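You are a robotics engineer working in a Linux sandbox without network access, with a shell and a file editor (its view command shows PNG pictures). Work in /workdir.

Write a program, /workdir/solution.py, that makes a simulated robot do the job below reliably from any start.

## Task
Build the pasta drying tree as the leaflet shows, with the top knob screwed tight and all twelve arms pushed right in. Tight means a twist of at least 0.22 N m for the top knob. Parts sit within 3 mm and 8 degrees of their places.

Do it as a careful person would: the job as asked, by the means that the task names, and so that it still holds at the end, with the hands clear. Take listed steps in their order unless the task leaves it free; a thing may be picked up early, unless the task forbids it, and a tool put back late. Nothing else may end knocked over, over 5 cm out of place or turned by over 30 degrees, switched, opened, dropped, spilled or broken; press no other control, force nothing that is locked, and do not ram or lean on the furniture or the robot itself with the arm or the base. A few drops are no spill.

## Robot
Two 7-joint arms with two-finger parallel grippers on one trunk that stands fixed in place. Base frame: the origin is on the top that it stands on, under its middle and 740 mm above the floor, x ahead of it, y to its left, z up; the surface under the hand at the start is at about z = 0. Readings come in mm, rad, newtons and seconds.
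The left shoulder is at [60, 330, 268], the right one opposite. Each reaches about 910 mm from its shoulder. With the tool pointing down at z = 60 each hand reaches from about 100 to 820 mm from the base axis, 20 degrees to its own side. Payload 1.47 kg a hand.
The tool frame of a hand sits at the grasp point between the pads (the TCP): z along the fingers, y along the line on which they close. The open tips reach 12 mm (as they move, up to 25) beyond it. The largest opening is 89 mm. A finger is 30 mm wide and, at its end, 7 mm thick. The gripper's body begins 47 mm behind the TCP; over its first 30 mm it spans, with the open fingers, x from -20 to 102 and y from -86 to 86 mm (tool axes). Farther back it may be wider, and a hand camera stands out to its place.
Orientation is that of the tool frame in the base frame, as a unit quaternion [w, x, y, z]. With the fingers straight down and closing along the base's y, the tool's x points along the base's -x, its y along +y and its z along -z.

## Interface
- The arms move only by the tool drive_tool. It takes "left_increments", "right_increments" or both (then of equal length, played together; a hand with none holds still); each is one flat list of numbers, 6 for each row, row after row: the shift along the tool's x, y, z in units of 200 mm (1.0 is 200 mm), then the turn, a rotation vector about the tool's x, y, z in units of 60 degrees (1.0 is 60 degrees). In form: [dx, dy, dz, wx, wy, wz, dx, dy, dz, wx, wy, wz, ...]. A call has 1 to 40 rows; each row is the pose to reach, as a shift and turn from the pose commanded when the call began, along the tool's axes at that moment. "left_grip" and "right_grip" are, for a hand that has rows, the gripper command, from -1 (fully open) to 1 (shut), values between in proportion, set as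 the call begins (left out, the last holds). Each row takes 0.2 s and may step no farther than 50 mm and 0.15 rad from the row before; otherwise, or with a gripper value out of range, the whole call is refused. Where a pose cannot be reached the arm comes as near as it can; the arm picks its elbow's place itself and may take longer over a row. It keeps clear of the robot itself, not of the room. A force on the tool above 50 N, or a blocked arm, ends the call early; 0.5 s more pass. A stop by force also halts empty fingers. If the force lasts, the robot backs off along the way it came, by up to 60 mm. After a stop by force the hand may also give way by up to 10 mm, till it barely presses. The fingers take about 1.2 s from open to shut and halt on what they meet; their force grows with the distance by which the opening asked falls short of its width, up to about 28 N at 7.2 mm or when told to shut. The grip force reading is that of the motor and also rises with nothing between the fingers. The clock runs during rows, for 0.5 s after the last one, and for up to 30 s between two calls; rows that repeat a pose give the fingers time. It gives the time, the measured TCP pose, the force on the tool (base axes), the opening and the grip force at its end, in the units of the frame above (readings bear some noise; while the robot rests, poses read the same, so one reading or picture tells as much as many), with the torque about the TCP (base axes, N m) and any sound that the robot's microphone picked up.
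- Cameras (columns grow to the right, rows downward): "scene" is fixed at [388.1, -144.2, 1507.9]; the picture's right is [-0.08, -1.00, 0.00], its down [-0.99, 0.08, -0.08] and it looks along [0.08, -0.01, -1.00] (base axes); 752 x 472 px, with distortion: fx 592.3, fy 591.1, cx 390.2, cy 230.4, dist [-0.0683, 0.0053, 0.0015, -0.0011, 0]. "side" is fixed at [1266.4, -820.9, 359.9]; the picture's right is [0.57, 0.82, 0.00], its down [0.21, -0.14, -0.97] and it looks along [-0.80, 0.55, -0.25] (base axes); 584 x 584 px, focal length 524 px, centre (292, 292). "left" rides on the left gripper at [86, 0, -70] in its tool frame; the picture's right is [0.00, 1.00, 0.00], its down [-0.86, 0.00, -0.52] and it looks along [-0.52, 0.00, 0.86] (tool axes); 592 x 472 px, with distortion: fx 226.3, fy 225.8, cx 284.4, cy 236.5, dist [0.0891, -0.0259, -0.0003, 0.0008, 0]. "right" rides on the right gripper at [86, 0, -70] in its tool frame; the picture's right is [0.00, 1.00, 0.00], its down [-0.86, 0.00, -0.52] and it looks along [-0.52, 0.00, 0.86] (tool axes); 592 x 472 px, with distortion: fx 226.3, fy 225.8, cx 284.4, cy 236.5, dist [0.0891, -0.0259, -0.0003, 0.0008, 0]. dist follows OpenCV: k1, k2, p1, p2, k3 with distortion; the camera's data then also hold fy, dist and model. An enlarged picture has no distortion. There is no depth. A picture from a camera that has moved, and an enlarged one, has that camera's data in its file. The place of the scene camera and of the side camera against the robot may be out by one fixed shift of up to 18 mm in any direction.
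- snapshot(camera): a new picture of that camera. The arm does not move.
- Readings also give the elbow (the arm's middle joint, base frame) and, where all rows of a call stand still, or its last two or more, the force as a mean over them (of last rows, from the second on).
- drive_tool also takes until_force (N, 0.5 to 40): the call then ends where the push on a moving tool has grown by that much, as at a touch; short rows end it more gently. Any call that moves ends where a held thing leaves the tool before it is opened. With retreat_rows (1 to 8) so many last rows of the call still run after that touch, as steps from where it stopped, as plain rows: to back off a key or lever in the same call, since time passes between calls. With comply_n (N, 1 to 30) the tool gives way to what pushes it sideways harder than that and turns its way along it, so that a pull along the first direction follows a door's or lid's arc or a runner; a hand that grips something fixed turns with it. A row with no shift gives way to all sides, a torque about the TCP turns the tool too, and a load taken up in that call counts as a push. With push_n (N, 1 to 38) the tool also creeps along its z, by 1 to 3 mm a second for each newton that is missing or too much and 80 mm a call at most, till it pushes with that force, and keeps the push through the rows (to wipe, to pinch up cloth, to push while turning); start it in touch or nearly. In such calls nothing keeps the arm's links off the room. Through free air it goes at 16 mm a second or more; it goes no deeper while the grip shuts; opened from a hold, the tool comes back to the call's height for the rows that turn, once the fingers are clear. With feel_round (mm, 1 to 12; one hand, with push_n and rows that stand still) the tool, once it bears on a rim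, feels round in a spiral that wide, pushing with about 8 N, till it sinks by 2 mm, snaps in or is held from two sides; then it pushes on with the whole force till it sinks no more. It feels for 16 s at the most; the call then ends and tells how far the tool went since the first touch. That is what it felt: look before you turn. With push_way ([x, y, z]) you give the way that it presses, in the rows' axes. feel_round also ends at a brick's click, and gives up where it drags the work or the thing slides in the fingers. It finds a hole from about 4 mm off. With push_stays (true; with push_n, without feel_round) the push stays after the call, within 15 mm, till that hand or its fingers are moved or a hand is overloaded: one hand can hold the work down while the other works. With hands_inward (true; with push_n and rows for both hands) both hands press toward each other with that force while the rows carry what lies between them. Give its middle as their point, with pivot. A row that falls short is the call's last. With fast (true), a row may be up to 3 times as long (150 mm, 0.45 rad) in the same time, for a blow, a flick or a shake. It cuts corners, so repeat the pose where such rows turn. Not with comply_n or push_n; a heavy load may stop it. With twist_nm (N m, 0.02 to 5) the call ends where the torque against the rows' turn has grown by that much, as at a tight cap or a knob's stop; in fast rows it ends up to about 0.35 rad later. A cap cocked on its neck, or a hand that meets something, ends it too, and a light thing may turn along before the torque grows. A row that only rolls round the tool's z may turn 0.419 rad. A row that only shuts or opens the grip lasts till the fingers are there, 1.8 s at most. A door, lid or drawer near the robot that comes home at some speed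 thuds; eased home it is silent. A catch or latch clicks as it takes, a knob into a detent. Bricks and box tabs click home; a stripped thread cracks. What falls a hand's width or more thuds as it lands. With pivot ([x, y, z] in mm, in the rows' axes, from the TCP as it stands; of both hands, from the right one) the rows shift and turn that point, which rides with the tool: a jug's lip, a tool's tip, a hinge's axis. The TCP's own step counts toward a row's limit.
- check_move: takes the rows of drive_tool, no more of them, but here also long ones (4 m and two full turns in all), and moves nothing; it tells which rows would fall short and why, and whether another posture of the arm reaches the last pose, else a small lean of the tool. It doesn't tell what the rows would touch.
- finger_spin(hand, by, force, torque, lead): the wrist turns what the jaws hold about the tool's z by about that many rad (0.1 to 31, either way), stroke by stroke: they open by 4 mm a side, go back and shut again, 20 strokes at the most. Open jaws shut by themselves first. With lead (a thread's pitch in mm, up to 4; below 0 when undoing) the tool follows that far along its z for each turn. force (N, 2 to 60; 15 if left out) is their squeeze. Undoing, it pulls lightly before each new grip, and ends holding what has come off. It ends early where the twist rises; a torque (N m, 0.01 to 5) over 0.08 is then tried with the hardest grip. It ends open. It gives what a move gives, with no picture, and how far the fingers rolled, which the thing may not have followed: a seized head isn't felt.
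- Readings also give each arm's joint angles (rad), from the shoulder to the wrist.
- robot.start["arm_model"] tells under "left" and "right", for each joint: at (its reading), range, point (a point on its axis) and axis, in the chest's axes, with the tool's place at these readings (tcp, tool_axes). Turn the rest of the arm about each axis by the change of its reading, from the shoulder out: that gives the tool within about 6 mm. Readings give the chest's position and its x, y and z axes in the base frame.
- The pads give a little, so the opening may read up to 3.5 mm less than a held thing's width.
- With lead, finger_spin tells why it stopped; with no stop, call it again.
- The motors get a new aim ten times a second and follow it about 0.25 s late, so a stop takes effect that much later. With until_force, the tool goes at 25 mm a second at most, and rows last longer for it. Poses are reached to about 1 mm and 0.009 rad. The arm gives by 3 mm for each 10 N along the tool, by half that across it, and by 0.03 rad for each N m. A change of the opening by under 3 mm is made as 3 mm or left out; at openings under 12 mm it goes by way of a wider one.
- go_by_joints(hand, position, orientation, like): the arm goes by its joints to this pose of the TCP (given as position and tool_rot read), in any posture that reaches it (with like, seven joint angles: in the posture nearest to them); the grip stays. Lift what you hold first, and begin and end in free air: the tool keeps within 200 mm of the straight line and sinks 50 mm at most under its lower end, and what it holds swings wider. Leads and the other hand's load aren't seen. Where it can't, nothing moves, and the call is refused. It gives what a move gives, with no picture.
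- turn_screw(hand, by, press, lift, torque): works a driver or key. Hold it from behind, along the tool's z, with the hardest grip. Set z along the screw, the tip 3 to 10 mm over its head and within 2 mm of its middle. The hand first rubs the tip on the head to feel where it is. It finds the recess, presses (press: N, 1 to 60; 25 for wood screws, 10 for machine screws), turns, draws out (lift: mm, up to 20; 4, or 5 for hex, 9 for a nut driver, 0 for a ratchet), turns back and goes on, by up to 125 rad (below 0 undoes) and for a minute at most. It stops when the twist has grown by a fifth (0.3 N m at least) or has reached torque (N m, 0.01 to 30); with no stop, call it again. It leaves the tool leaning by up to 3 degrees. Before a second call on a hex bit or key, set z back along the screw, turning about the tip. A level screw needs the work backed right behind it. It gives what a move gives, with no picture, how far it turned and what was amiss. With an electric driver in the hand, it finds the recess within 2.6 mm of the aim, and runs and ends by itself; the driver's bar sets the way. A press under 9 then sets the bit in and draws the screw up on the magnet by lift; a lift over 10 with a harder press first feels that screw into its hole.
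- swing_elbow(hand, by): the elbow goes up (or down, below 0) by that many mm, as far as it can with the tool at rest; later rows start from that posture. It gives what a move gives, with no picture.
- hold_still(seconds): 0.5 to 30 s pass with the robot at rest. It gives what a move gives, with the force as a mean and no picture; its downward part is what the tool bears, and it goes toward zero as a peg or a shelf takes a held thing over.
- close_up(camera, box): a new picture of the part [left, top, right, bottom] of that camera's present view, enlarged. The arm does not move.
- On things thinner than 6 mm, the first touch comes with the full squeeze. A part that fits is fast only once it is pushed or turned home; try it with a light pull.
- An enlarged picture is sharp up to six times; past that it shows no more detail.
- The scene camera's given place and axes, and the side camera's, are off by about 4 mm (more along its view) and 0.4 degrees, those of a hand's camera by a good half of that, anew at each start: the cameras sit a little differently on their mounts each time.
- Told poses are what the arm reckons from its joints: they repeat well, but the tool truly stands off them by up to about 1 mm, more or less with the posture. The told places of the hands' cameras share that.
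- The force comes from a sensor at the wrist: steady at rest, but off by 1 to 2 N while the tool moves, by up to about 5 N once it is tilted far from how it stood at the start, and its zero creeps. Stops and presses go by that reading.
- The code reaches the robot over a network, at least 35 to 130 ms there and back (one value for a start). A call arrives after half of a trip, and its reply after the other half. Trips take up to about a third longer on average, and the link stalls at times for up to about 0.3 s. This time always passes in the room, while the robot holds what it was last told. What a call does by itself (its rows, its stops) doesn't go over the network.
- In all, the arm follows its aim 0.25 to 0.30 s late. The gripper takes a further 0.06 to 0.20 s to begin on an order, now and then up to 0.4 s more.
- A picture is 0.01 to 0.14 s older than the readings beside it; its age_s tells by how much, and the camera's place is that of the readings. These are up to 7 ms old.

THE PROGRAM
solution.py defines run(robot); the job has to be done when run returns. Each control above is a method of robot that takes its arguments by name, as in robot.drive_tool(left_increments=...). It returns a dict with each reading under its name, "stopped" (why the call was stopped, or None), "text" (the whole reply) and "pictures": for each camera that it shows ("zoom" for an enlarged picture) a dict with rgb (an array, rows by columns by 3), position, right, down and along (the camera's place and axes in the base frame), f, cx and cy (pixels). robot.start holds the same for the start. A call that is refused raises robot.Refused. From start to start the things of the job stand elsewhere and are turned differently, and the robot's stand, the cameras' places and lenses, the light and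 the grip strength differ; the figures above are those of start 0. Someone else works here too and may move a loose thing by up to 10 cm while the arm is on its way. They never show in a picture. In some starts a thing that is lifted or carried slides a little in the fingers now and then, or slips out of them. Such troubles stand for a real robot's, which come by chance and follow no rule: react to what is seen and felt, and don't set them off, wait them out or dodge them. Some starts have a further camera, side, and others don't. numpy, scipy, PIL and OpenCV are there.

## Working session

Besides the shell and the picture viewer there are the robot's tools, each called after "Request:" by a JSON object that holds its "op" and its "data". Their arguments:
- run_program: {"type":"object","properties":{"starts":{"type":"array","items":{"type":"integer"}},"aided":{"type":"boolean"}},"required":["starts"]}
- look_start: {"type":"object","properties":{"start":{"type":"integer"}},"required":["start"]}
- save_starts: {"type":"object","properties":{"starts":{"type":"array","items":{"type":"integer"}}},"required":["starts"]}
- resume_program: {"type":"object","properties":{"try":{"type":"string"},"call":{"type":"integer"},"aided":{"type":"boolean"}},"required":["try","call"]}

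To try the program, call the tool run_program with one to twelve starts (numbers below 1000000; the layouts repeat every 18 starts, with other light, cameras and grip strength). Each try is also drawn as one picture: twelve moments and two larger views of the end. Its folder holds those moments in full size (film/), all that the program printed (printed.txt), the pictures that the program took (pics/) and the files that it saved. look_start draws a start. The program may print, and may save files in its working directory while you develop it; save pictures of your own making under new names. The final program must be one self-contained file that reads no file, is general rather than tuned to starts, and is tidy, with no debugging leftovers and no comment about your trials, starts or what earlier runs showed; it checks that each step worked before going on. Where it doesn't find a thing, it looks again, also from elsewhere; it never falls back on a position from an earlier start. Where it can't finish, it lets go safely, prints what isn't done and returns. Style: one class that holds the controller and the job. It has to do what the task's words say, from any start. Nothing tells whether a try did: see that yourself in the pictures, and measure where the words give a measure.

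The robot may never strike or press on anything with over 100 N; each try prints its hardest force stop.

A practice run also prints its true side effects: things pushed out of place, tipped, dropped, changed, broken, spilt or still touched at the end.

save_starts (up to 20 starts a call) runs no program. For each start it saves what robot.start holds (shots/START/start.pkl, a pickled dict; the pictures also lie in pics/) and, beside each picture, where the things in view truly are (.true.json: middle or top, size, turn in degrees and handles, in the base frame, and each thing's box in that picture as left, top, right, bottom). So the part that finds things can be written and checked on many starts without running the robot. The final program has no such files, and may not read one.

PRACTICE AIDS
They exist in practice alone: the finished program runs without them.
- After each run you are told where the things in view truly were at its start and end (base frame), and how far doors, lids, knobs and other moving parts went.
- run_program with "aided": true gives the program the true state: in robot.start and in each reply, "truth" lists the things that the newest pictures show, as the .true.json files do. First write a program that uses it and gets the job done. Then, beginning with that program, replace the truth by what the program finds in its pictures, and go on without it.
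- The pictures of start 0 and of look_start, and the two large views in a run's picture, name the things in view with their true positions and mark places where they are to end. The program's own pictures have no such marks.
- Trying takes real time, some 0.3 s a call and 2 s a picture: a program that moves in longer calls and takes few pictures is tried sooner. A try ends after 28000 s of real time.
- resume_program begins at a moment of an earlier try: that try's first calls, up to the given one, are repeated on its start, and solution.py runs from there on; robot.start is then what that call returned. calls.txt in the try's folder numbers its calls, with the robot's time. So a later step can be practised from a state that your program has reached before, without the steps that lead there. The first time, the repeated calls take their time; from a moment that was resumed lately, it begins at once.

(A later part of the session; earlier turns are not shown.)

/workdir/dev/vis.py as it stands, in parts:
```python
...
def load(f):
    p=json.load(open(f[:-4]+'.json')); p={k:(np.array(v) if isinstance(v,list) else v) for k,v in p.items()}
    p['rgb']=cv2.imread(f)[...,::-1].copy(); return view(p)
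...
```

View /workdir/tmp/a.png

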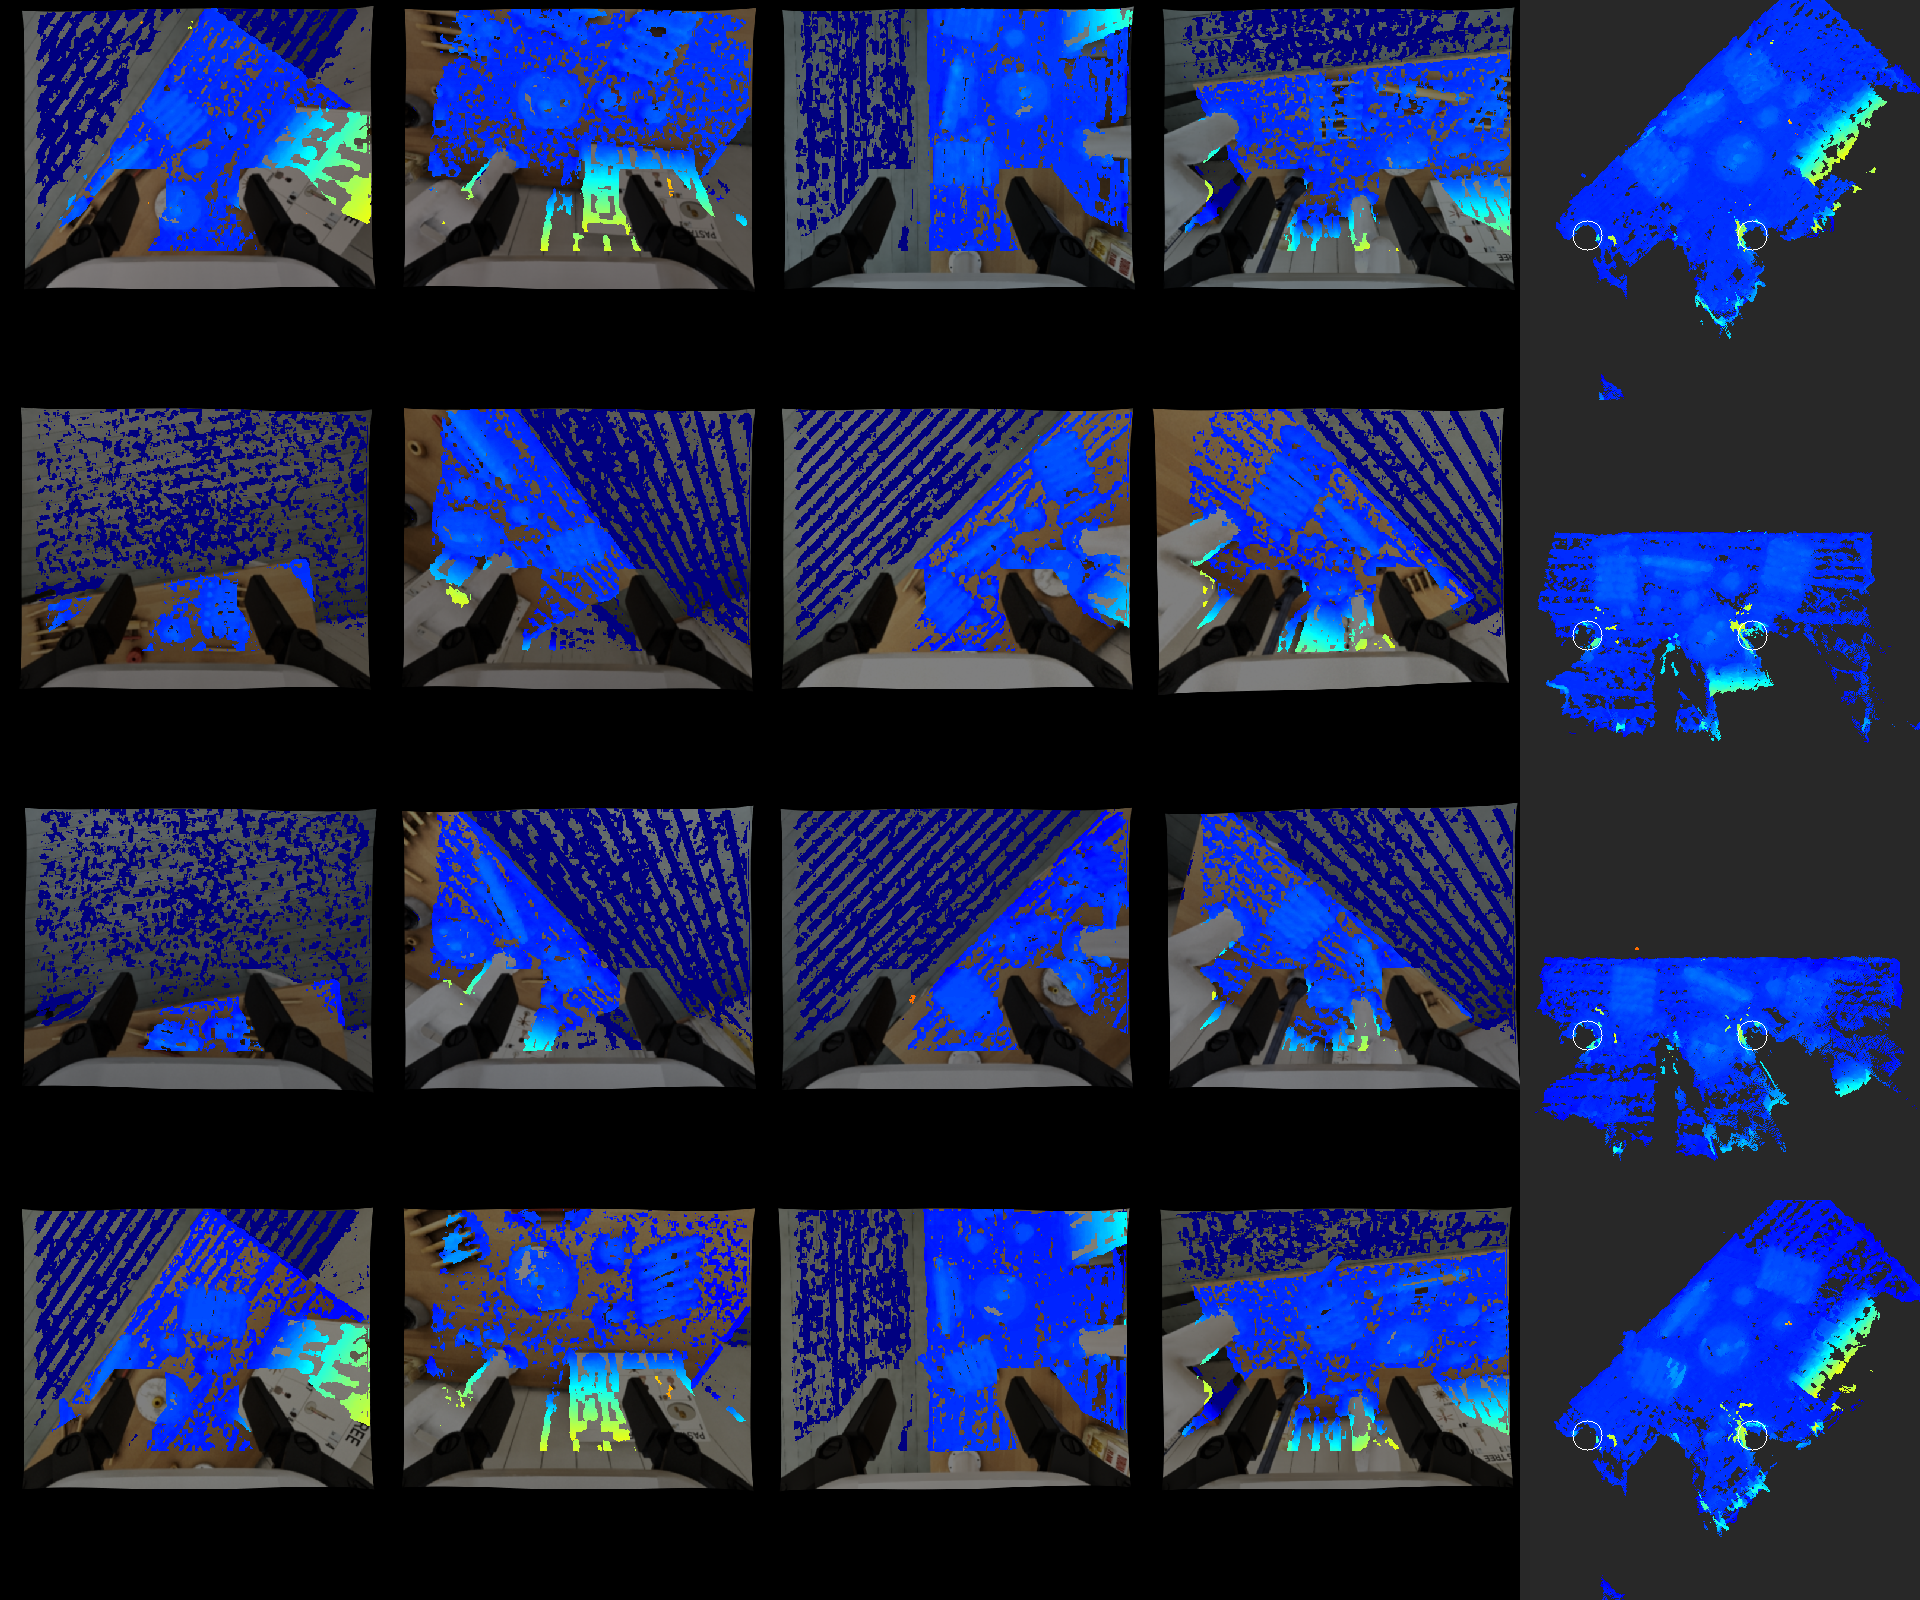

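```bash
cd /workdir; cat > tmp/t.py <<'EOF'
import pickle,cv2,numpy as np,glob
ims=[]
for s,h in ((21,'right'),(27,'left'),(20,'right'),(18,'left')):
    D=pickle.load(open(f'runs/013_start{s}/survey.pkl','rb'))
    W=[d for d in D if d['kind']=='wide' and d['h']==h]; print([d['w'] for d in W], {k:v for k,v in W[0]['p'].items() if k in('f','fy','cx','cy','dist')})
    m=np.mean([d['p']['rgb'] for d in W],0); m=(255*(m/255)**.6).astype(np.uint8)
    ims.append(cv2.resize(m[260:440,60:520,::-1],None,fx=2,fy=2,interpolation=cv2.INTER_CUBIC))
Z=[d for d in D if d['kind']=='zoom']
z=np.hstack([(255*(d['p']['rgb'][...,::-1]/255)**.6).astype(np.uint8) for d in Z[2:4]]); z=cv2.resize(z,(1840,int(z.shape[0]*1840/z.shape[1])),interpolation=cv2.INTER_CUBIC)
cv2.imwrite('tmp/a.png',np.vstack([np.hstack(ims[:2]),np.hstack(ims[2:]),z]))
for s in range(0,18,3):
    p=pickle.load(open(f'shots/{s}/start.pkl','rb'))['pictures']['left']; print({k:v for k,v in p.items() if k in('f','fy','cx','cy','dist')},p['rgb'].shape)
EOF
python3 tmp/t.py
```

```text
[88.7, 88.7, 88.7, 88.7] {'f': 226.3, 'cx': 284.4, 'cy': 236.5, 'fy': 225.8, 'dist': array([ 0.0891, -0.0259, -0.0003,  0.0008,  0.    ])}
[88.8, 88.8, 88.8, 88.8] {'f': 226.3, 'cx': 284.4, 'cy': 236.5, 'fy': 225.8, 'dist': array([ 0.0891, -0.0259, -0.0003,  0.0008,  0.    ])}
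[88.8, 88.8, 88.8, 88.8, 88.8, 88.8] {'f': 226.3, 'cx': 284.4, 'cy': 236.5, 'fy': 225.8, 'dist': array([ 0.0891, -0.0259, -0.0003,  0.0008,  0.    ])}
[88.7, 88.7, 88.7, 88.7] {'f': 226.3, 'cx': 284.4, 'cy': 236.5, 'fy': 225.8, 'dist': array([ 0.0891, -0.0259, -0.0003,  0.0008,  0.    ])}
{'f': 226.3, 'cx': 284.4, 'cy': 236.5, 'fy': 225.8, 'dist': array([ 0.0891, -0.0259, -0.0003,  0.0008,  0.    ])} (472, 592, 3)
{'f': 226.3, 'cx': 284.4, 'cy': 236.5, 'fy': 225.8, 'dist': array([ 0.0891, -0.0259, -0.0003,  0.0008,  0.    ])} (472, 592, 3)
{'f': 226.3, 'cx': 284.4, 'cy': 236.5, 'fy': 225.8, 'dist': array([ 0.0891, -0.0259, -0.0003,  0.0008,  0.    ])} (472, 592, 3)
{'f': 226.3, 'cx': 284.4, 'cy': 236.5, 'fy': 225.8, 'dist': array([ 0.0891, -0.0259, -0.0003,  0.0008,  0.    ])} (472, 592, 3)
{'f': 226.3, 'cx': 284.4, 'cy': 236.5, 'fy': 225.8, 'dist': array([ 0.0891, -0.0259, -0.0003,  0.0008,  0.    ])} (472, 592, 3)
{'f': 226.3, 'cx': 284.4, 'cy': 236.5, 'fy': 225.8, 'dist': array([ 0.0891, -0.0259, -0.0003,  0.0008,  0.    ])} (472, 592, 3)
```

View /workdir/tmp/a.png

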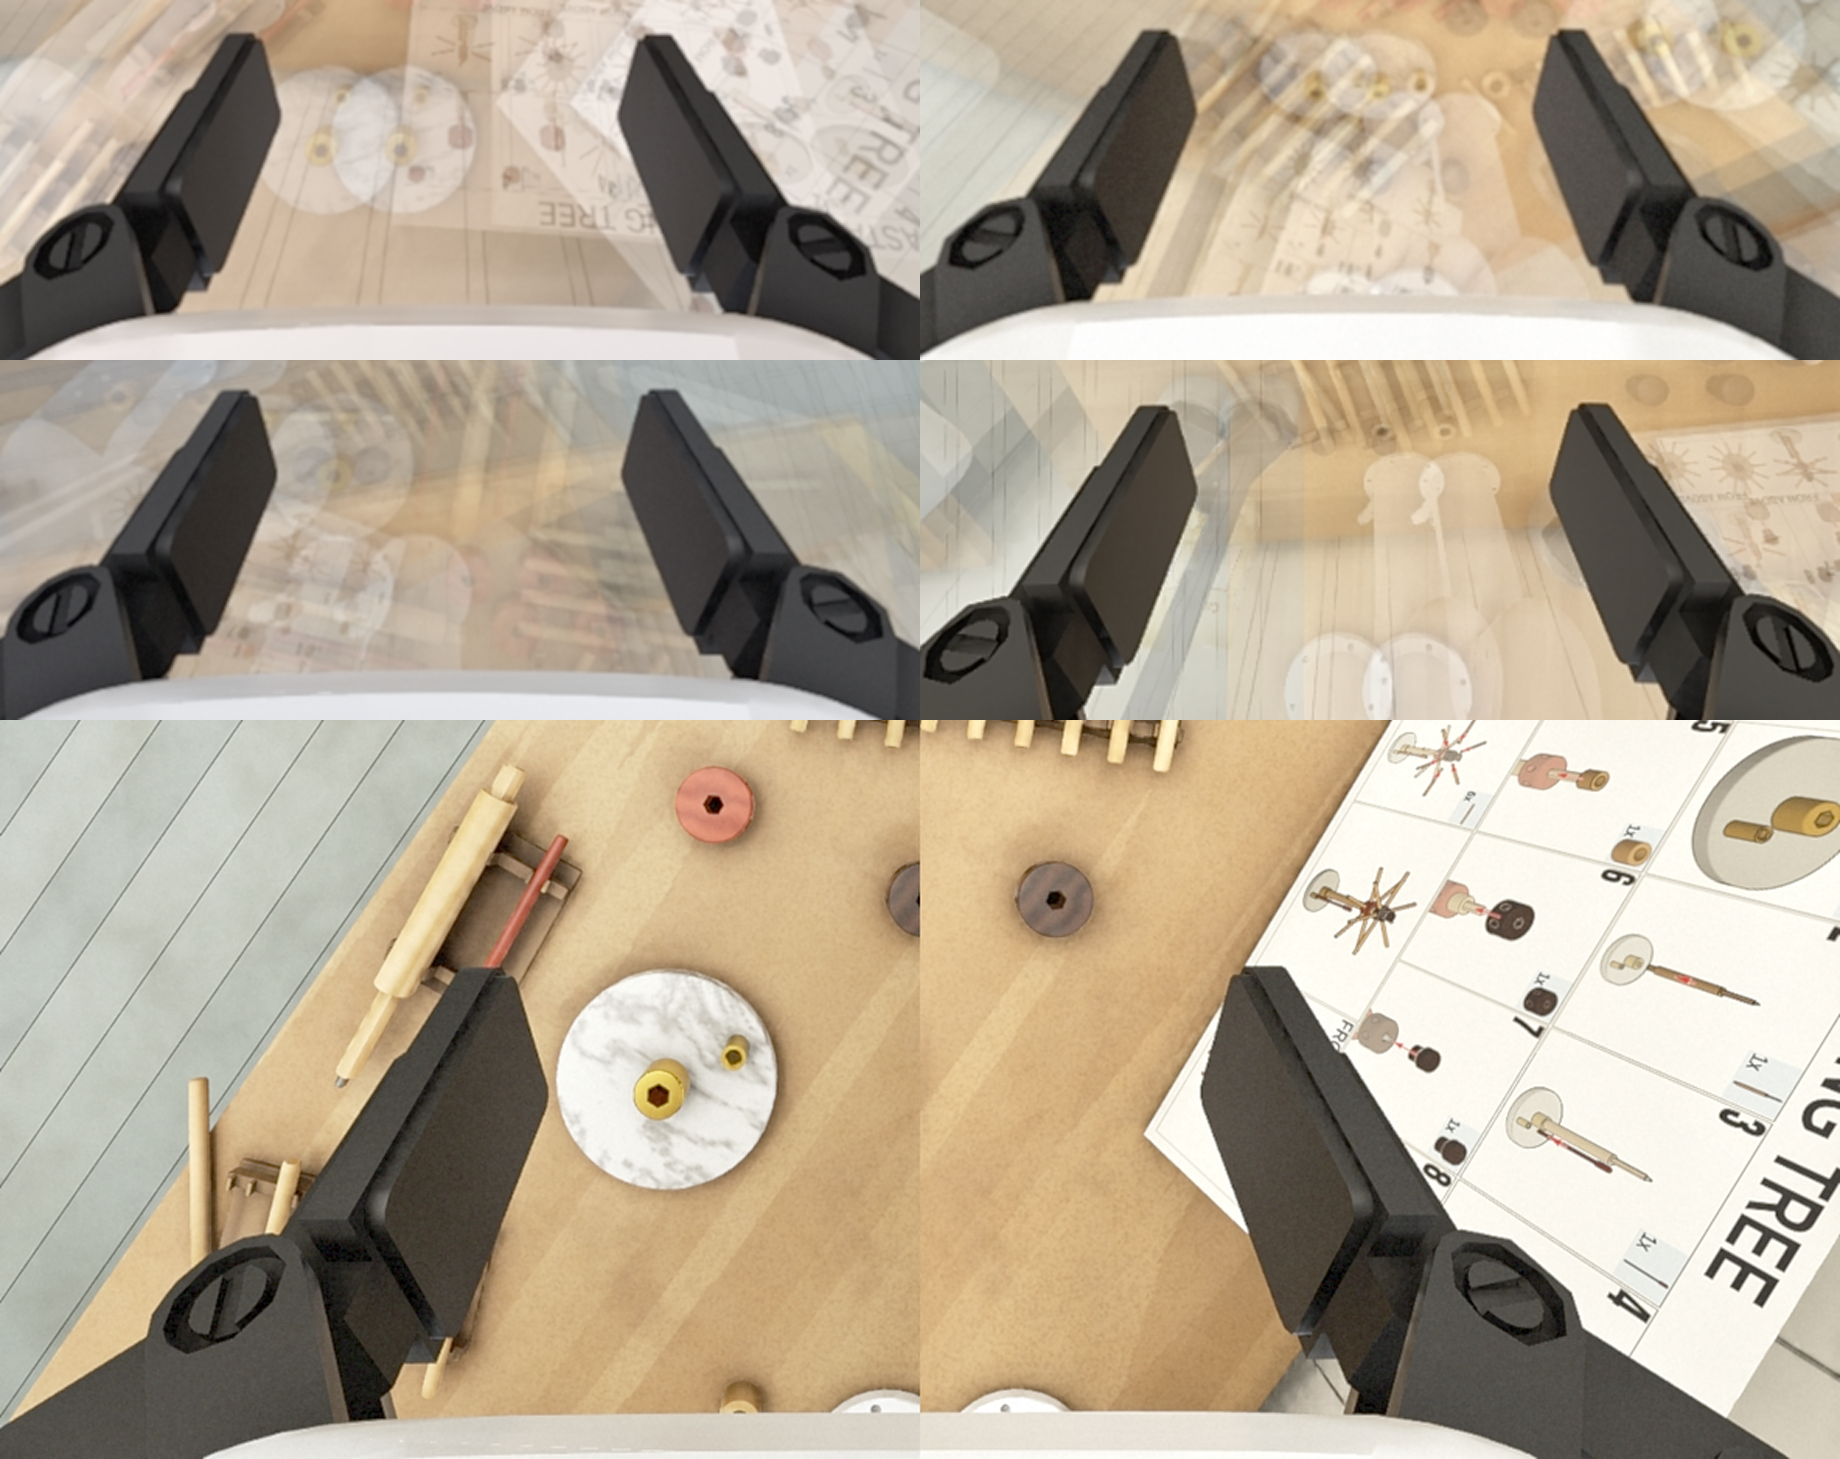

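```bash
cd /workdir && ls . src dev tmp runs && cat src/a_head.py src/b_geom.py
```

```text
.:
dev
pics
runs
shots
solution.py
src
start0
tmp

dev:
__pycache__
kin.py
lib.py
parts.py
vis.py

runs:
002_start12
003_start12
004_start12
005_start12
006_start12
007_start12
008_start12
009_start12
010_start12
011_start12
012_start12
013_start18
013_start19
013_start20
013_start21
013_start22
013_start23
013_start24
013_start25
013_start26
013_start27
013_start28
013_start35

src:
a_head.py
b_geom.py
d_robot.py
t_survey.py

tmp:
a.png
b.png
f00.png
f01.png
f02.png
f03.png
f04.png
f05.png
f06.png
f07.png
f08.png
f09.png
f10.png
f11.png
f12.png
f13.png
f14.png
f15.png
lay.py
m.py
meas.py
mont.py
o0.png
o1.png
o2.png
o3.png
o4.png
o5.png
p.sh
scenes0.png
scenes1.png
scenes2.png
show.py
st.py
state.pkl
t.py
"""Builds the pasta drying tree with two arms, guided by the hand cameras.

Lengths are in mm, forces in N; a pose is a 4 x 4 matrix in the base frame.
A part's frame has its origin at the end that leads when it is fitted, and z along its axis.
"""
import cv2
import numpy as np
from scipy import ndimage
from scipy.spatial.transform import Rotation

HANDS = ('left', 'right')
OTHER = {'left': 'right', 'right': 'left'}
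DEG = np.pi / 180
UP = np.array([0., 0., 1.])

# The arms: the left one mirrors the right one. The joints turn about z and y in turn.
MIRROR = {'left': np.array([-1., 1, -1, 1, -1, 1, -1]), 'right': np.ones(7)}
SHOULDER = {'left': np.array([60., 330, 268]), 'right': np.array([60., -330, 268])}
LINKS = np.array([[0, 0, 0], [0, 0, 0], [0, 0, 0], [52.5, 0, 293], [-77.5, 0, 342.5], [0, 0, 0], [-76, 0, 97],
                  [0, 0, 149.9]])
LOWEST = np.array([-3.054, -2.024, -3.054, -0.052, -3.054, -1.658, -3.054])
HIGHEST = np.array([3.054, 2.059, 3.054, 3.159, 3.054, 3.106, 3.054])
# Balls that cover an arm: link, x, y, z, radius. Link 7 is the tool.
ARM_BALLS = np.array([
    (0, 0, 0, -220, 62), (0, 0, 0, -150, 56), (0, 0, 0, -75, 56), (0, 0, 0, 0, 62), (1, 0, 80, 0, 64),
    (1, 0, 75, 70, 60), (1, 0, 35, 130, 60), (2, 0, 0, 190, 55), (2, 25, 0, 245, 58), (3, 0, 0, 0, 60),
    (3, 0, -80, 0, 60), (3, -40, -75, 60, 56), (3, -72, -35, 115, 56), (3, -77, 0, 170, 48), (4, 0, -25, -120, 46),
    (4, 0, -65, -65, 42), (4, 0, -65, 0, 48), (5, 0, 0, 0, 54), (5, -40, 0, 0, 52), (5, -76, 0, 0, 52),
    (5, -76, 0, 50, 48), (7, 0, 0, -150, 46), (7, 0, 0, -112, 46), (7, 0, 20, -75, 32), (7, 0, -20, -75, 32),
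    (7, -36, 0, -92, 28), (7, 88, 0, -74, 22), (7, 55, 0, -95, 16)], float)
# Capsules are rows of two ends and a radius.
MAST = np.array([(0, 0, 0, 0, 0, 40, 52), (60, 0, 85, -60, 0, 95, 36), (-25, 0, 100, -125, 0, 600, 24),
                 (-125, 0, 600, -100, 0, 790, 40)], float)
MAP_CORNER, MAP_CELL, MAP_SHAPE = np.array([-600., -1100, 0]), 10., (170, 180, 75)


def unit(v):
    v = np.asarray(v, float)
    return v / (np.linalg.norm(v, axis=-1, keepdims=True) + 1e-12)


def pose(p=(0, 0, 0), R=None):
    T = np.eye(4)
    T[:3, 3] = p
    if R is not None:
        T[:3, :3] = R
    return T


def shift(x=0., y=0., z=0.):
    return pose((x, y, z))


def turn(x=0., y=0., z=0.):
    return pose(R=Rotation.from_rotvec((x, y, z)).as_matrix())


def nudge(v):
    """The pose of a shift v[:3] and a rotation vector v[3:]."""
    return shift(*v[:3]) @ turn(*v[3:6])


def offset(T):
    """The shift and the rotation vector of a pose."""
    return np.r_[T[:3, 3], Rotation.from_matrix(T[:3, :3]).as_rotvec()]


def inv(T):
    return pose(-T[:3, :3].T @ T[:3, 3], T[:3, :3].T)


def put(T, points):
    return np.asarray(points, float) @ T[:3, :3].T + T[:3, 3]


def heading(angle):
    return np.array([np.cos(angle), np.sin(angle), 0.])


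def bearing(v):
    return np.arctan2(v[1], v[0])


def wrap(angle, period=2 * np.pi):
    return (angle + period / 2) % period - period / 2


def level(origin, axis):
    """The frame of a rod that starts at origin and runs along axis, with y upward."""
    z = unit(axis)
    x = unit(np.cross(UP, z))
    return pose(origin, np.c_[x, np.cross(z, x), z])


def downward(p, camera_side, lean=0.):
    """A tool pose at p with the fingers down, then leaning toward the side that the camera is on."""
    return pose(p) @ turn(z=camera_side) @ turn(x=np.pi) @ turn(y=lean)


def between(A, B, step, angle):
    """Evenly spaced poses after A up to B, at most step mm and angle rad apart."""
    v = offset(inv(A) @ B)
    n = max(1, int(np.ceil(max(np.linalg.norm(v[:3]) / step, np.linalg.norm(v[3:]) / angle))))
    return [A @ nudge(v * i / n) for i in range(1, n + 1)]


def capsule_gaps(points, capsules):
    """The distance from each point to the nearest of the capsules."""
    a, d = capsules[:, :3], capsules[:, 3:6] - capsules[:, :3]
    length2 = (d * d).sum(1) + 1e-9
    along = points @ d.T - (a * d).sum(1)
    t = np.clip(along / length2, 0, 1)
    square = (points * points).sum(-1)[..., None] - 2 * points @ a.T + (a * a).sum(1) + t * (t * length2 - 2 * along)
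    return (np.sqrt(np.maximum(square, 0)) - capsules[:, 6]).min(-1)


def rotations(angles, axis):
    i, j = (axis + 1) % 3, (axis + 2) % 3
    R = np.zeros((len(angles), 3, 3))
    R[:, axis, axis] = 1
    R[:, i, i] = R[:, j, j] = np.cos(angles)
    R[:, j, i] = np.sin(angles)
    R[:, i, j] = -R[:, j, i]
    return R


def link_frames(hand, Q):
    """Origins and axes of the seven links and the tool, for each row of joint angles."""
    Q = np.atleast_2d(Q) * MIRROR[hand]
    P, R = np.zeros((len(Q), 8, 3)), np.zeros((len(Q), 8, 3, 3))
    p, axes = SHOULDER[hand], np.eye(3)
    for j in range(8):
        p = p + axes @ LINKS[j]
        axes = axes @ (rotations(Q[:, j], 2 - j % 2) if j < 7 else np.diag([-1., -1, 1]))
        P[:, j], R[:, j] = p, axes
    return P, R


def tool_pose(hand, q):
    P, R = link_frames(hand, q)
    return pose(P[0, 7], R[0, 7])


def jacobians(hand, P, R):
    axes = np.stack([R[:, j, :, 2 - j % 2] for j in range(7)], 1) * MIRROR[hand][:, None]
    return np.concatenate([np.cross(axes, P[:, 7:] - P[:, :7]), axes], 2).transpose(0, 2, 1)


def solve_joints(hand, T, samples=90):
    """All postures that put the tool at T, for evenly spaced angles of the last joint."""
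    q7 = np.linspace(LOWEST[6], HIGHEST[6], samples)
    R6 = T[:3, :3] @ rotations(np.pi - q7, 2)
    wrist = T[:3, 3] - LINKS[7, 2] * T[:3, 2] - R6 @ LINKS[6] - SHOULDER[hand]
    reach = np.linalg.norm(wrist, axis=1)
    upper, fore = np.linalg.norm(LINKS[3:5], axis=1)
    bend = (reach ** 2 - upper ** 2 - fore ** 2) / (2 * upper * fore)
    ok = np.abs(bend) < 1
    q7, R6, u = q7[ok], R6[ok], unit(wrist[ok])
    q4 = np.arccos(bend[ok]) + np.arctan2(np.abs(LINKS[3:5, 0]), LINKS[3:5, 2]).sum()
    R4 = rotations(q4, 1)
    u0 = unit(LINKS[3] + R4 @ LINKS[4])
    v0 = np.cross([0, 1, 0], u0)
    along = (R6[:, :, 1] * u).sum(1)
    across = R6[:, :, 1] - along[:, None] * u
    swivel = -(R4[:, :, 2] * u0).sum(1) * along / ((R4[:, :, 2] * v0).sum(1) * np.linalg.norm(across, axis=1) + 1e-12)
    ok = np.abs(swivel) < 1
    q4, q7, R4, R6, u, u0, v0, across, swivel = (a[ok] for a in (q4, q7, R4, R6, u, u0, v0, unit(across), swivel))
    found = []
    for side in (1, -1):
        v = swivel[:, None] * across + side * np.sqrt(1 - swivel[:, None] ** 2) * np.cross(u, across)
        R3 = np.stack([u, v, np.cross(u, v)], 2) @ np.stack([u0, v0, np.cross(u0, v0)], 1)
        M = (R3 @ R4).transpose(0, 2, 1) @ R6
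        q5, q6 = np.arctan2(-M[:, 0, 1], M[:, 1, 1]), np.arctan2(-M[:, 2, 0], M[:, 2, 2])
        for s in (1, -1):
            found.append(np.c_[np.arctan2(s * R3[:, 1, 2], s * R3[:, 0, 2]), s * np.arccos(np.clip(R3[:, 2, 2], -1, 1)),
                               np.arctan2(s * R3[:, 2, 1], -s * R3[:, 2, 0]), q4, q5, q6, q7])
    Q = np.vstack(found)
    return Q[((Q > LOWEST) & (Q < HIGHEST)).all(1)] * MIRROR[hand]


def follow(hand, Q, T):
    """Carries postures on to the tool pose T with the least joint motion; also tells which got there."""
    weights = np.array([1, 1, 1, 200, 200, 200.])
    for _ in range(12):
        P, R = link_frames(hand, Q)
        miss = np.c_[T[:3, 3] - P[:, 7], Rotation.from_matrix(T[:3, :3] @ R[:, 7].transpose(0, 2, 1)).as_rotvec()]
        miss *= weights
        there = np.abs(miss).max(1) < 1
        if there.all():
            break
        J = jacobians(hand, P, R) * weights[:, None]
        step = (J.transpose(0, 2, 1) @ np.linalg.solve(J @ J.transpose(0, 2, 1) + 25 * np.eye(6), miss[..., None]))[..., 0]
        Q = Q + step * np.minimum(1, .3 / (np.abs(step).max(1, keepdims=True) + 1e-9))
    return Q, there


def joint_room(Q):
    return np.minimum(Q - LOWEST, HIGHEST - Q)
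```

```bash
cd /workdir && cat src/d_robot.py src/t_survey.py
```

```text
class TreeBuilder:
    """Drives the robot and builds the tree."""

    def __init__(self, robot):
        self.robot = robot
        self.now = robot.start
        self.random = np.random.default_rng(0)
        self.aim = {hand: self.tool(hand) for hand in HANDS}
        self.mount = {hand: np.eye(4) for hand in HANDS}
        self.held = {hand: None for hand in HANDS}
        self.room = None
        self.tree = None

    # ----- readings and plain moves

    def call(self, name, **arguments):
        reply = getattr(self.robot, name)(**arguments)
        if 'left_position' in reply:
            self.now = reply
        return reply

    def tool(self, hand):
        w, x, y, z = self.now[hand + '_tool_rot']
        return pose(self.now[hand + '_position'], Rotation.from_quat([x, y, z, w]).as_matrix())

    def joints(self, hand):
        return np.array(self.now[hand + '_joint angles'])

    def force(self, hand):
        return np.array(self.now[hand + '_force'])

    def opening(self, hand):
        return self.now[hand + '_opening']

    def drive(self, rows, width=None, **options):
        """Plays equally long lists of tool poses, one for each hand given; tells whether they ran to their end."""
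        for first in range(0, len(next(iter(rows.values()))), 40):
            arguments = dict(options)
            for hand, poses in rows.items():
                steps = [offset(inv(self.aim[hand]) @ T) / np.repeat([200, 60 * DEG], 3) for T in poses[first:first + 40]]
                arguments[hand + '_increments'] = np.ravel(steps).tolist()
                if width is not None:
                    arguments[hand + '_grip'] = float(np.clip(1 - width / 44.6, -1, 1))
            reply = self.call('drive_tool', **arguments)
            whole = not reply['stopped'] and 'out of reach' not in reply['text']
            for hand, poses in rows.items():
                self.aim[hand] = poses[first:first + 40][-1] if whole else self.tool(hand)
            if not whole:
                return False
        return True

    def move(self, hand, T, step=30., rest=0, **options):
        """Moves the tool straight to T, then rests for some rows."""
        return self.drive({hand: between(self.aim[hand], T, step, .12) + [T] * rest}, **options)

    def grip(self, hand, width, rest=0):
        self.drive({hand: [self.aim[hand]] * (1 + rest)}, width)

    # ----- keeping clear

    def balls(self, hand, Q, width=None, load=None):
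        """Centres and radii of balls that cover the arm, its fingers and what they carry."""
        half = (self.opening(hand) if width is None else width) / 2
        fingers = [(7, 0, side * y, z, r) for side in (1, -1)
                   for y, z, r in ((half + 3, 6, 16), (half + 16, -22, 20), (half / 2 + 36, -48, 20))]
        table = np.vstack([ARM_BALLS * [1, 1, MIRROR[hand][0], 1, 1], fingers])
        load = load or self.held[hand]
        if load:
            name, hold = load
            cover = COVERS[name]
            table = np.vstack([table, np.c_[np.full(len(cover), 7), put(hold, cover[:, :3]), cover[:, 3]]])
        P, R = link_frames(hand, Q)
        link = table[:, 0].astype(int)
        return P[:, link] + np.einsum('nkij,kj->nki', R[:, link], table[:, 1:4]), table[:, 4]

    def as_capsules(self, hand, q, **hand_state):
        centres, radii = self.balls(hand, q, **hand_state)
        return np.c_[centres[0], centres[0], radii]

    def clearance(self, hand, Q, things, other, floor=45., working=False, **hand_state):
        """The least gap of each posture to the room, the things, the other arm and the arm's own root.

        At work the fingers and their load may come close to the table and the things."""
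        centres, radii = self.balls(hand, Q, **hand_state)
        body = len(ARM_BALLS)
        near = slice(4, body if working else None)
        gaps = [capsule_gaps(centres[:, 4:], np.vstack([MAST, other])) - radii[4:] - 15,
                capsule_gaps(centres[:, near], things) - radii[near] if len(things) else np.full((len(centres), 1), 999.),
                centres[:, near, 2][:, 5:] - radii[near][5:] - floor,
                (np.linalg.norm(centres[:, 17:, None] - centres[:, None, :9], axis=3) - radii[17:, None]
                 - radii[:9]).min(2) - 10]
        if self.room is not None:
            cells = ((centres[:, 5:] - MAP_CORNER) / MAP_CELL).reshape(-1, 3).T
            gaps.append(ndimage.map_coordinates(self.room, cells, order=1, mode='nearest').reshape(len(centres), -1)
                        - radii[5:])
        return np.min([gap.min(1) for gap in gaps], 0)

    def postures(self, hand, poses, things=None, other=None, floors=None, samples=90, **hand_state):
        """Rates the ways to pass through some tool poses: the first in free air, the others at work.

        Returns the costs and, for each way, its posture at every pose; the cheapest way comes first."""
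        things = self.standing() if things is None else things
        other = self.as_capsules(OTHER[hand], self.joints(OTHER[hand]))[:4] if other is None else other
        Q = solve_joints(hand, poses[0], samples)
        Q = Q[(link_frames(hand, Q)[0][:, 3, 2] > 300) & (joint_room(Q).min(1) > .12)]
        ways, cost = Q[:, None], np.zeros(len(Q))
        for i, T in enumerate(poses):
            if not len(ways):
                break
            Q, there = follow(hand, ways[:, -1], T)
            gap = self.clearance(hand, Q, things, other, floors[i] if floors else 30 * (i == 0), i > 0, **hand_state)
            elbow = link_frames(hand, Q)[0][:, 3, 2]
            strain = (25 * (np.maximum(0, .55 - joint_room(Q)) ** 2).sum(1) + 12 * np.maximum(0, 1.1 - Q[:, 3]) ** 2
                      + (np.maximum(0, 40 - gap) / 18) ** 2 + (560 - elbow) / 90 + np.abs(Q - ways[:, -1]).max(1) ** 2)
            ok = there & (gap > 6) & (joint_room(Q).min(1) > .12) & (Q[:, 3] > .65)
            ways, cost = np.concatenate([ways, Q[:, None]], 1)[ok], np.maximum(cost, strain)[ok]
        order = np.argsort(cost)
        return cost[order], ways[order, 1:]

    def route(self, hand, goal, floor):
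        """A list of postures from the present one to goal, with straight free legs between them, or None."""
        start, things = self.joints(hand), self.standing()
        other = self.as_capsules(OTHER[hand], self.joints(OTHER[hand]))
        ends = self.clearance(hand, [start, goal], things, other, floor)

        def free(a, b):
            Q = np.linspace(a, b, int(np.abs(b - a).max() / .025) + 2)
            # The margin shrinks toward the two ends, down to what they have themselves.
            margin = np.minimum(ends[0] - 1 + 60 * np.abs(Q - start).max(1), ends[1] - 1 + 60 * np.abs(Q - goal).max(1))
            return (self.clearance(hand, Q, things, other, floor) > np.minimum(margin, 28)).all()

        def escapes(q):
            T = tool_pose(hand, q)
            for back, rise in ((0, 130), (70, 0), (60, 100), (140, 40), (0, 260)):
                Q, there = follow(hand, q[None], shift(z=rise) @ T @ shift(z=-back))
                if there[0] and joint_room(Q).min() > .05 and free(q, Q[0]):
                    yield Q[0], 0

        if free(start, goal):
            return [start, goal]
        trees = [[(start, None), *escapes(start)], [(goal, None), *escapes(goal)]]
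        links = [(i, j) for i in range(len(trees[0])) for j in range(len(trees[1]))]
        link = next((pair for pair in links if free(trees[0][pair[0]][0], trees[1][pair[1]][0])), None)
        for attempt in range(1500):
            if link:
                break
            side = attempt % 2
            spread = .5 + min(attempt / 200, 1.5)
            target = np.clip(start + (goal - start) * self.random.random() + self.random.normal(0, spread, 7),
                             LOWEST + .1, HIGHEST - .1)
            i = int(np.argmin([np.linalg.norm(q - target) for q, _ in trees[side]]))
            q = trees[side][i][0]
            new = q + (target - q) * min(1, .7 / np.linalg.norm(target - q))
            if link_frames(hand, new)[0][0, 3, 2] < 300 or not free(q, new):
                continue
            trees[side].append((new, i))
            j = int(np.argmin([np.linalg.norm(q - new) for q, _ in trees[1 - side]]))
            if free(new, trees[1 - side][j][0]):
                link = (j, len(trees[1]) - 1) if side else (len(trees[0]) - 1, j)
        if not link:
            return None
        halves = []
        for tree, i in zip(trees, link):
            halves.append([])
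            while i is not None:
                q, i = tree[i]
                halves[-1].append(q)
        path, short = halves[0][::-1] + halves[1], [start]
        while len(path) > 1:
            path = path[next(i for i in range(len(path) - 1, 0, -1) if i == 1 or free(path[0], path[i])):]
            short.append(path[0])
        return short

    def travel(self, hand, goal, floor=45.):
        """Takes the arm to the posture goal through free air; tells whether it got there."""
        for stride in (1., .5, .25):
            path = self.route(hand, goal, floor)
            if path is None:
                return False
            legs = [q for a, b in zip(path, path[1:])
                    for q in np.linspace(a, b, int(np.abs(b - a).max() / stride) + 2)[1:]]
            for q in legs:
                T = tool_pose(hand, q)
                x, y, z, w = Rotation.from_matrix(T[:3, :3]).as_quat().tolist()
                try:
                    reply = self.call('go_by_joints', hand=hand, position=T[:3, 3].tolist(), orientation=[w, x, y, z],
                                      like=q.tolist())
                except self.robot.Refused:
                    break
                self.aim[hand] = self.tool(hand) if reply['stopped'] else T
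                if reply['stopped'] or np.abs(self.joints(hand) - q).max() > .35:
                    break
            else:
                return True
        return False

    def reach(self, hand, poses, floor=45., **options):
        """Takes the tool to the first of the poses, in a posture from which it can pass through the others."""
        other = self.as_capsules(OTHER[hand], self.joints(OTHER[hand]))
        cost, ways = self.postures(hand, poses, other=other, **options)
        if not len(cost):
            return False
        cost = cost + .12 * ((ways[:, 0] - self.joints(hand)) ** 2).sum(1)
        tried = []
        for q in ways[np.argsort(cost), 0]:
            if len(tried) < 3 and all(np.abs(q - old).max() > .7 for old in tried):
                tried.append(q)
                if self.travel(hand, q, floor):
                    return True
        return False

    def standing(self):
        return np.zeros((0, 7))

COVERS={}
import pickle, time
def run(robot):
    b=TreeBuilder(robot); out=[]
    CAM=pose((86,0,-70))
    def shoot(h,zoom):
        p=b.call('snapshot',camera=h)['pictures'][h]; out.append(dict(h=h,kind='wide',p=p,T=b.tool(h),q={k:b.joints(k) for k in HANDS},w=b.opening(h)))
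        if zoom:
            for box in ([0,0,316,252],[276,0,592,252],[0,200,316,452],[276,200,592,452]):
                p=b.call('close_up',camera=h,box=box)['pictures']['zoom']; out.append(dict(h=h,kind='zoom',p=p,T=b.tool(h),q={k:b.joints(k) for k in HANDS},w=b.opening(h)))
    for h in HANDS:
        T=b.tool(h); d=T[:3,3]-SHOULDER[h]; d[2]=0
        b.move(h,shift(z=420-T[2,3])@pose(-unit(d)*max(0,np.linalg.norm(d)-560))@T)
    def station(h,p,look,lean,zoom):
        T=downward(p,look*DEG,lean*DEG); t=time.time()
        ok=b.reach(h,[T@shift(y=-45),T@shift(y=45)],floor=330,floors=[330,330]); print(h,p,ok,b.joints(h),round(time.time()-t,1),b.now['t'])
        if not ok: return
        shoot(h,zoom); b.move(h,T@shift(y=45)); shoot(h,False)
    print(b.reach('left',[downward((250,500,450),np.pi)],floor=330,floors=[330]))
    station('right',(540,-400,450),-10,30,True)
    station('right',(480,-330,420),50,0,False)
    station('right',(220,-60,450),75,30,True)
    print(b.reach('right',[downward((400,-480,420),np.pi)],floor=330,floors=[330]))
    station('left',(360,40,450),-45,30,True)
    station('left',(400,80,420),40,0,False)
    for o in out: o['p']=dict(o['p'])
    pickle.dump(out,open('survey.pkl','wb'))
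```

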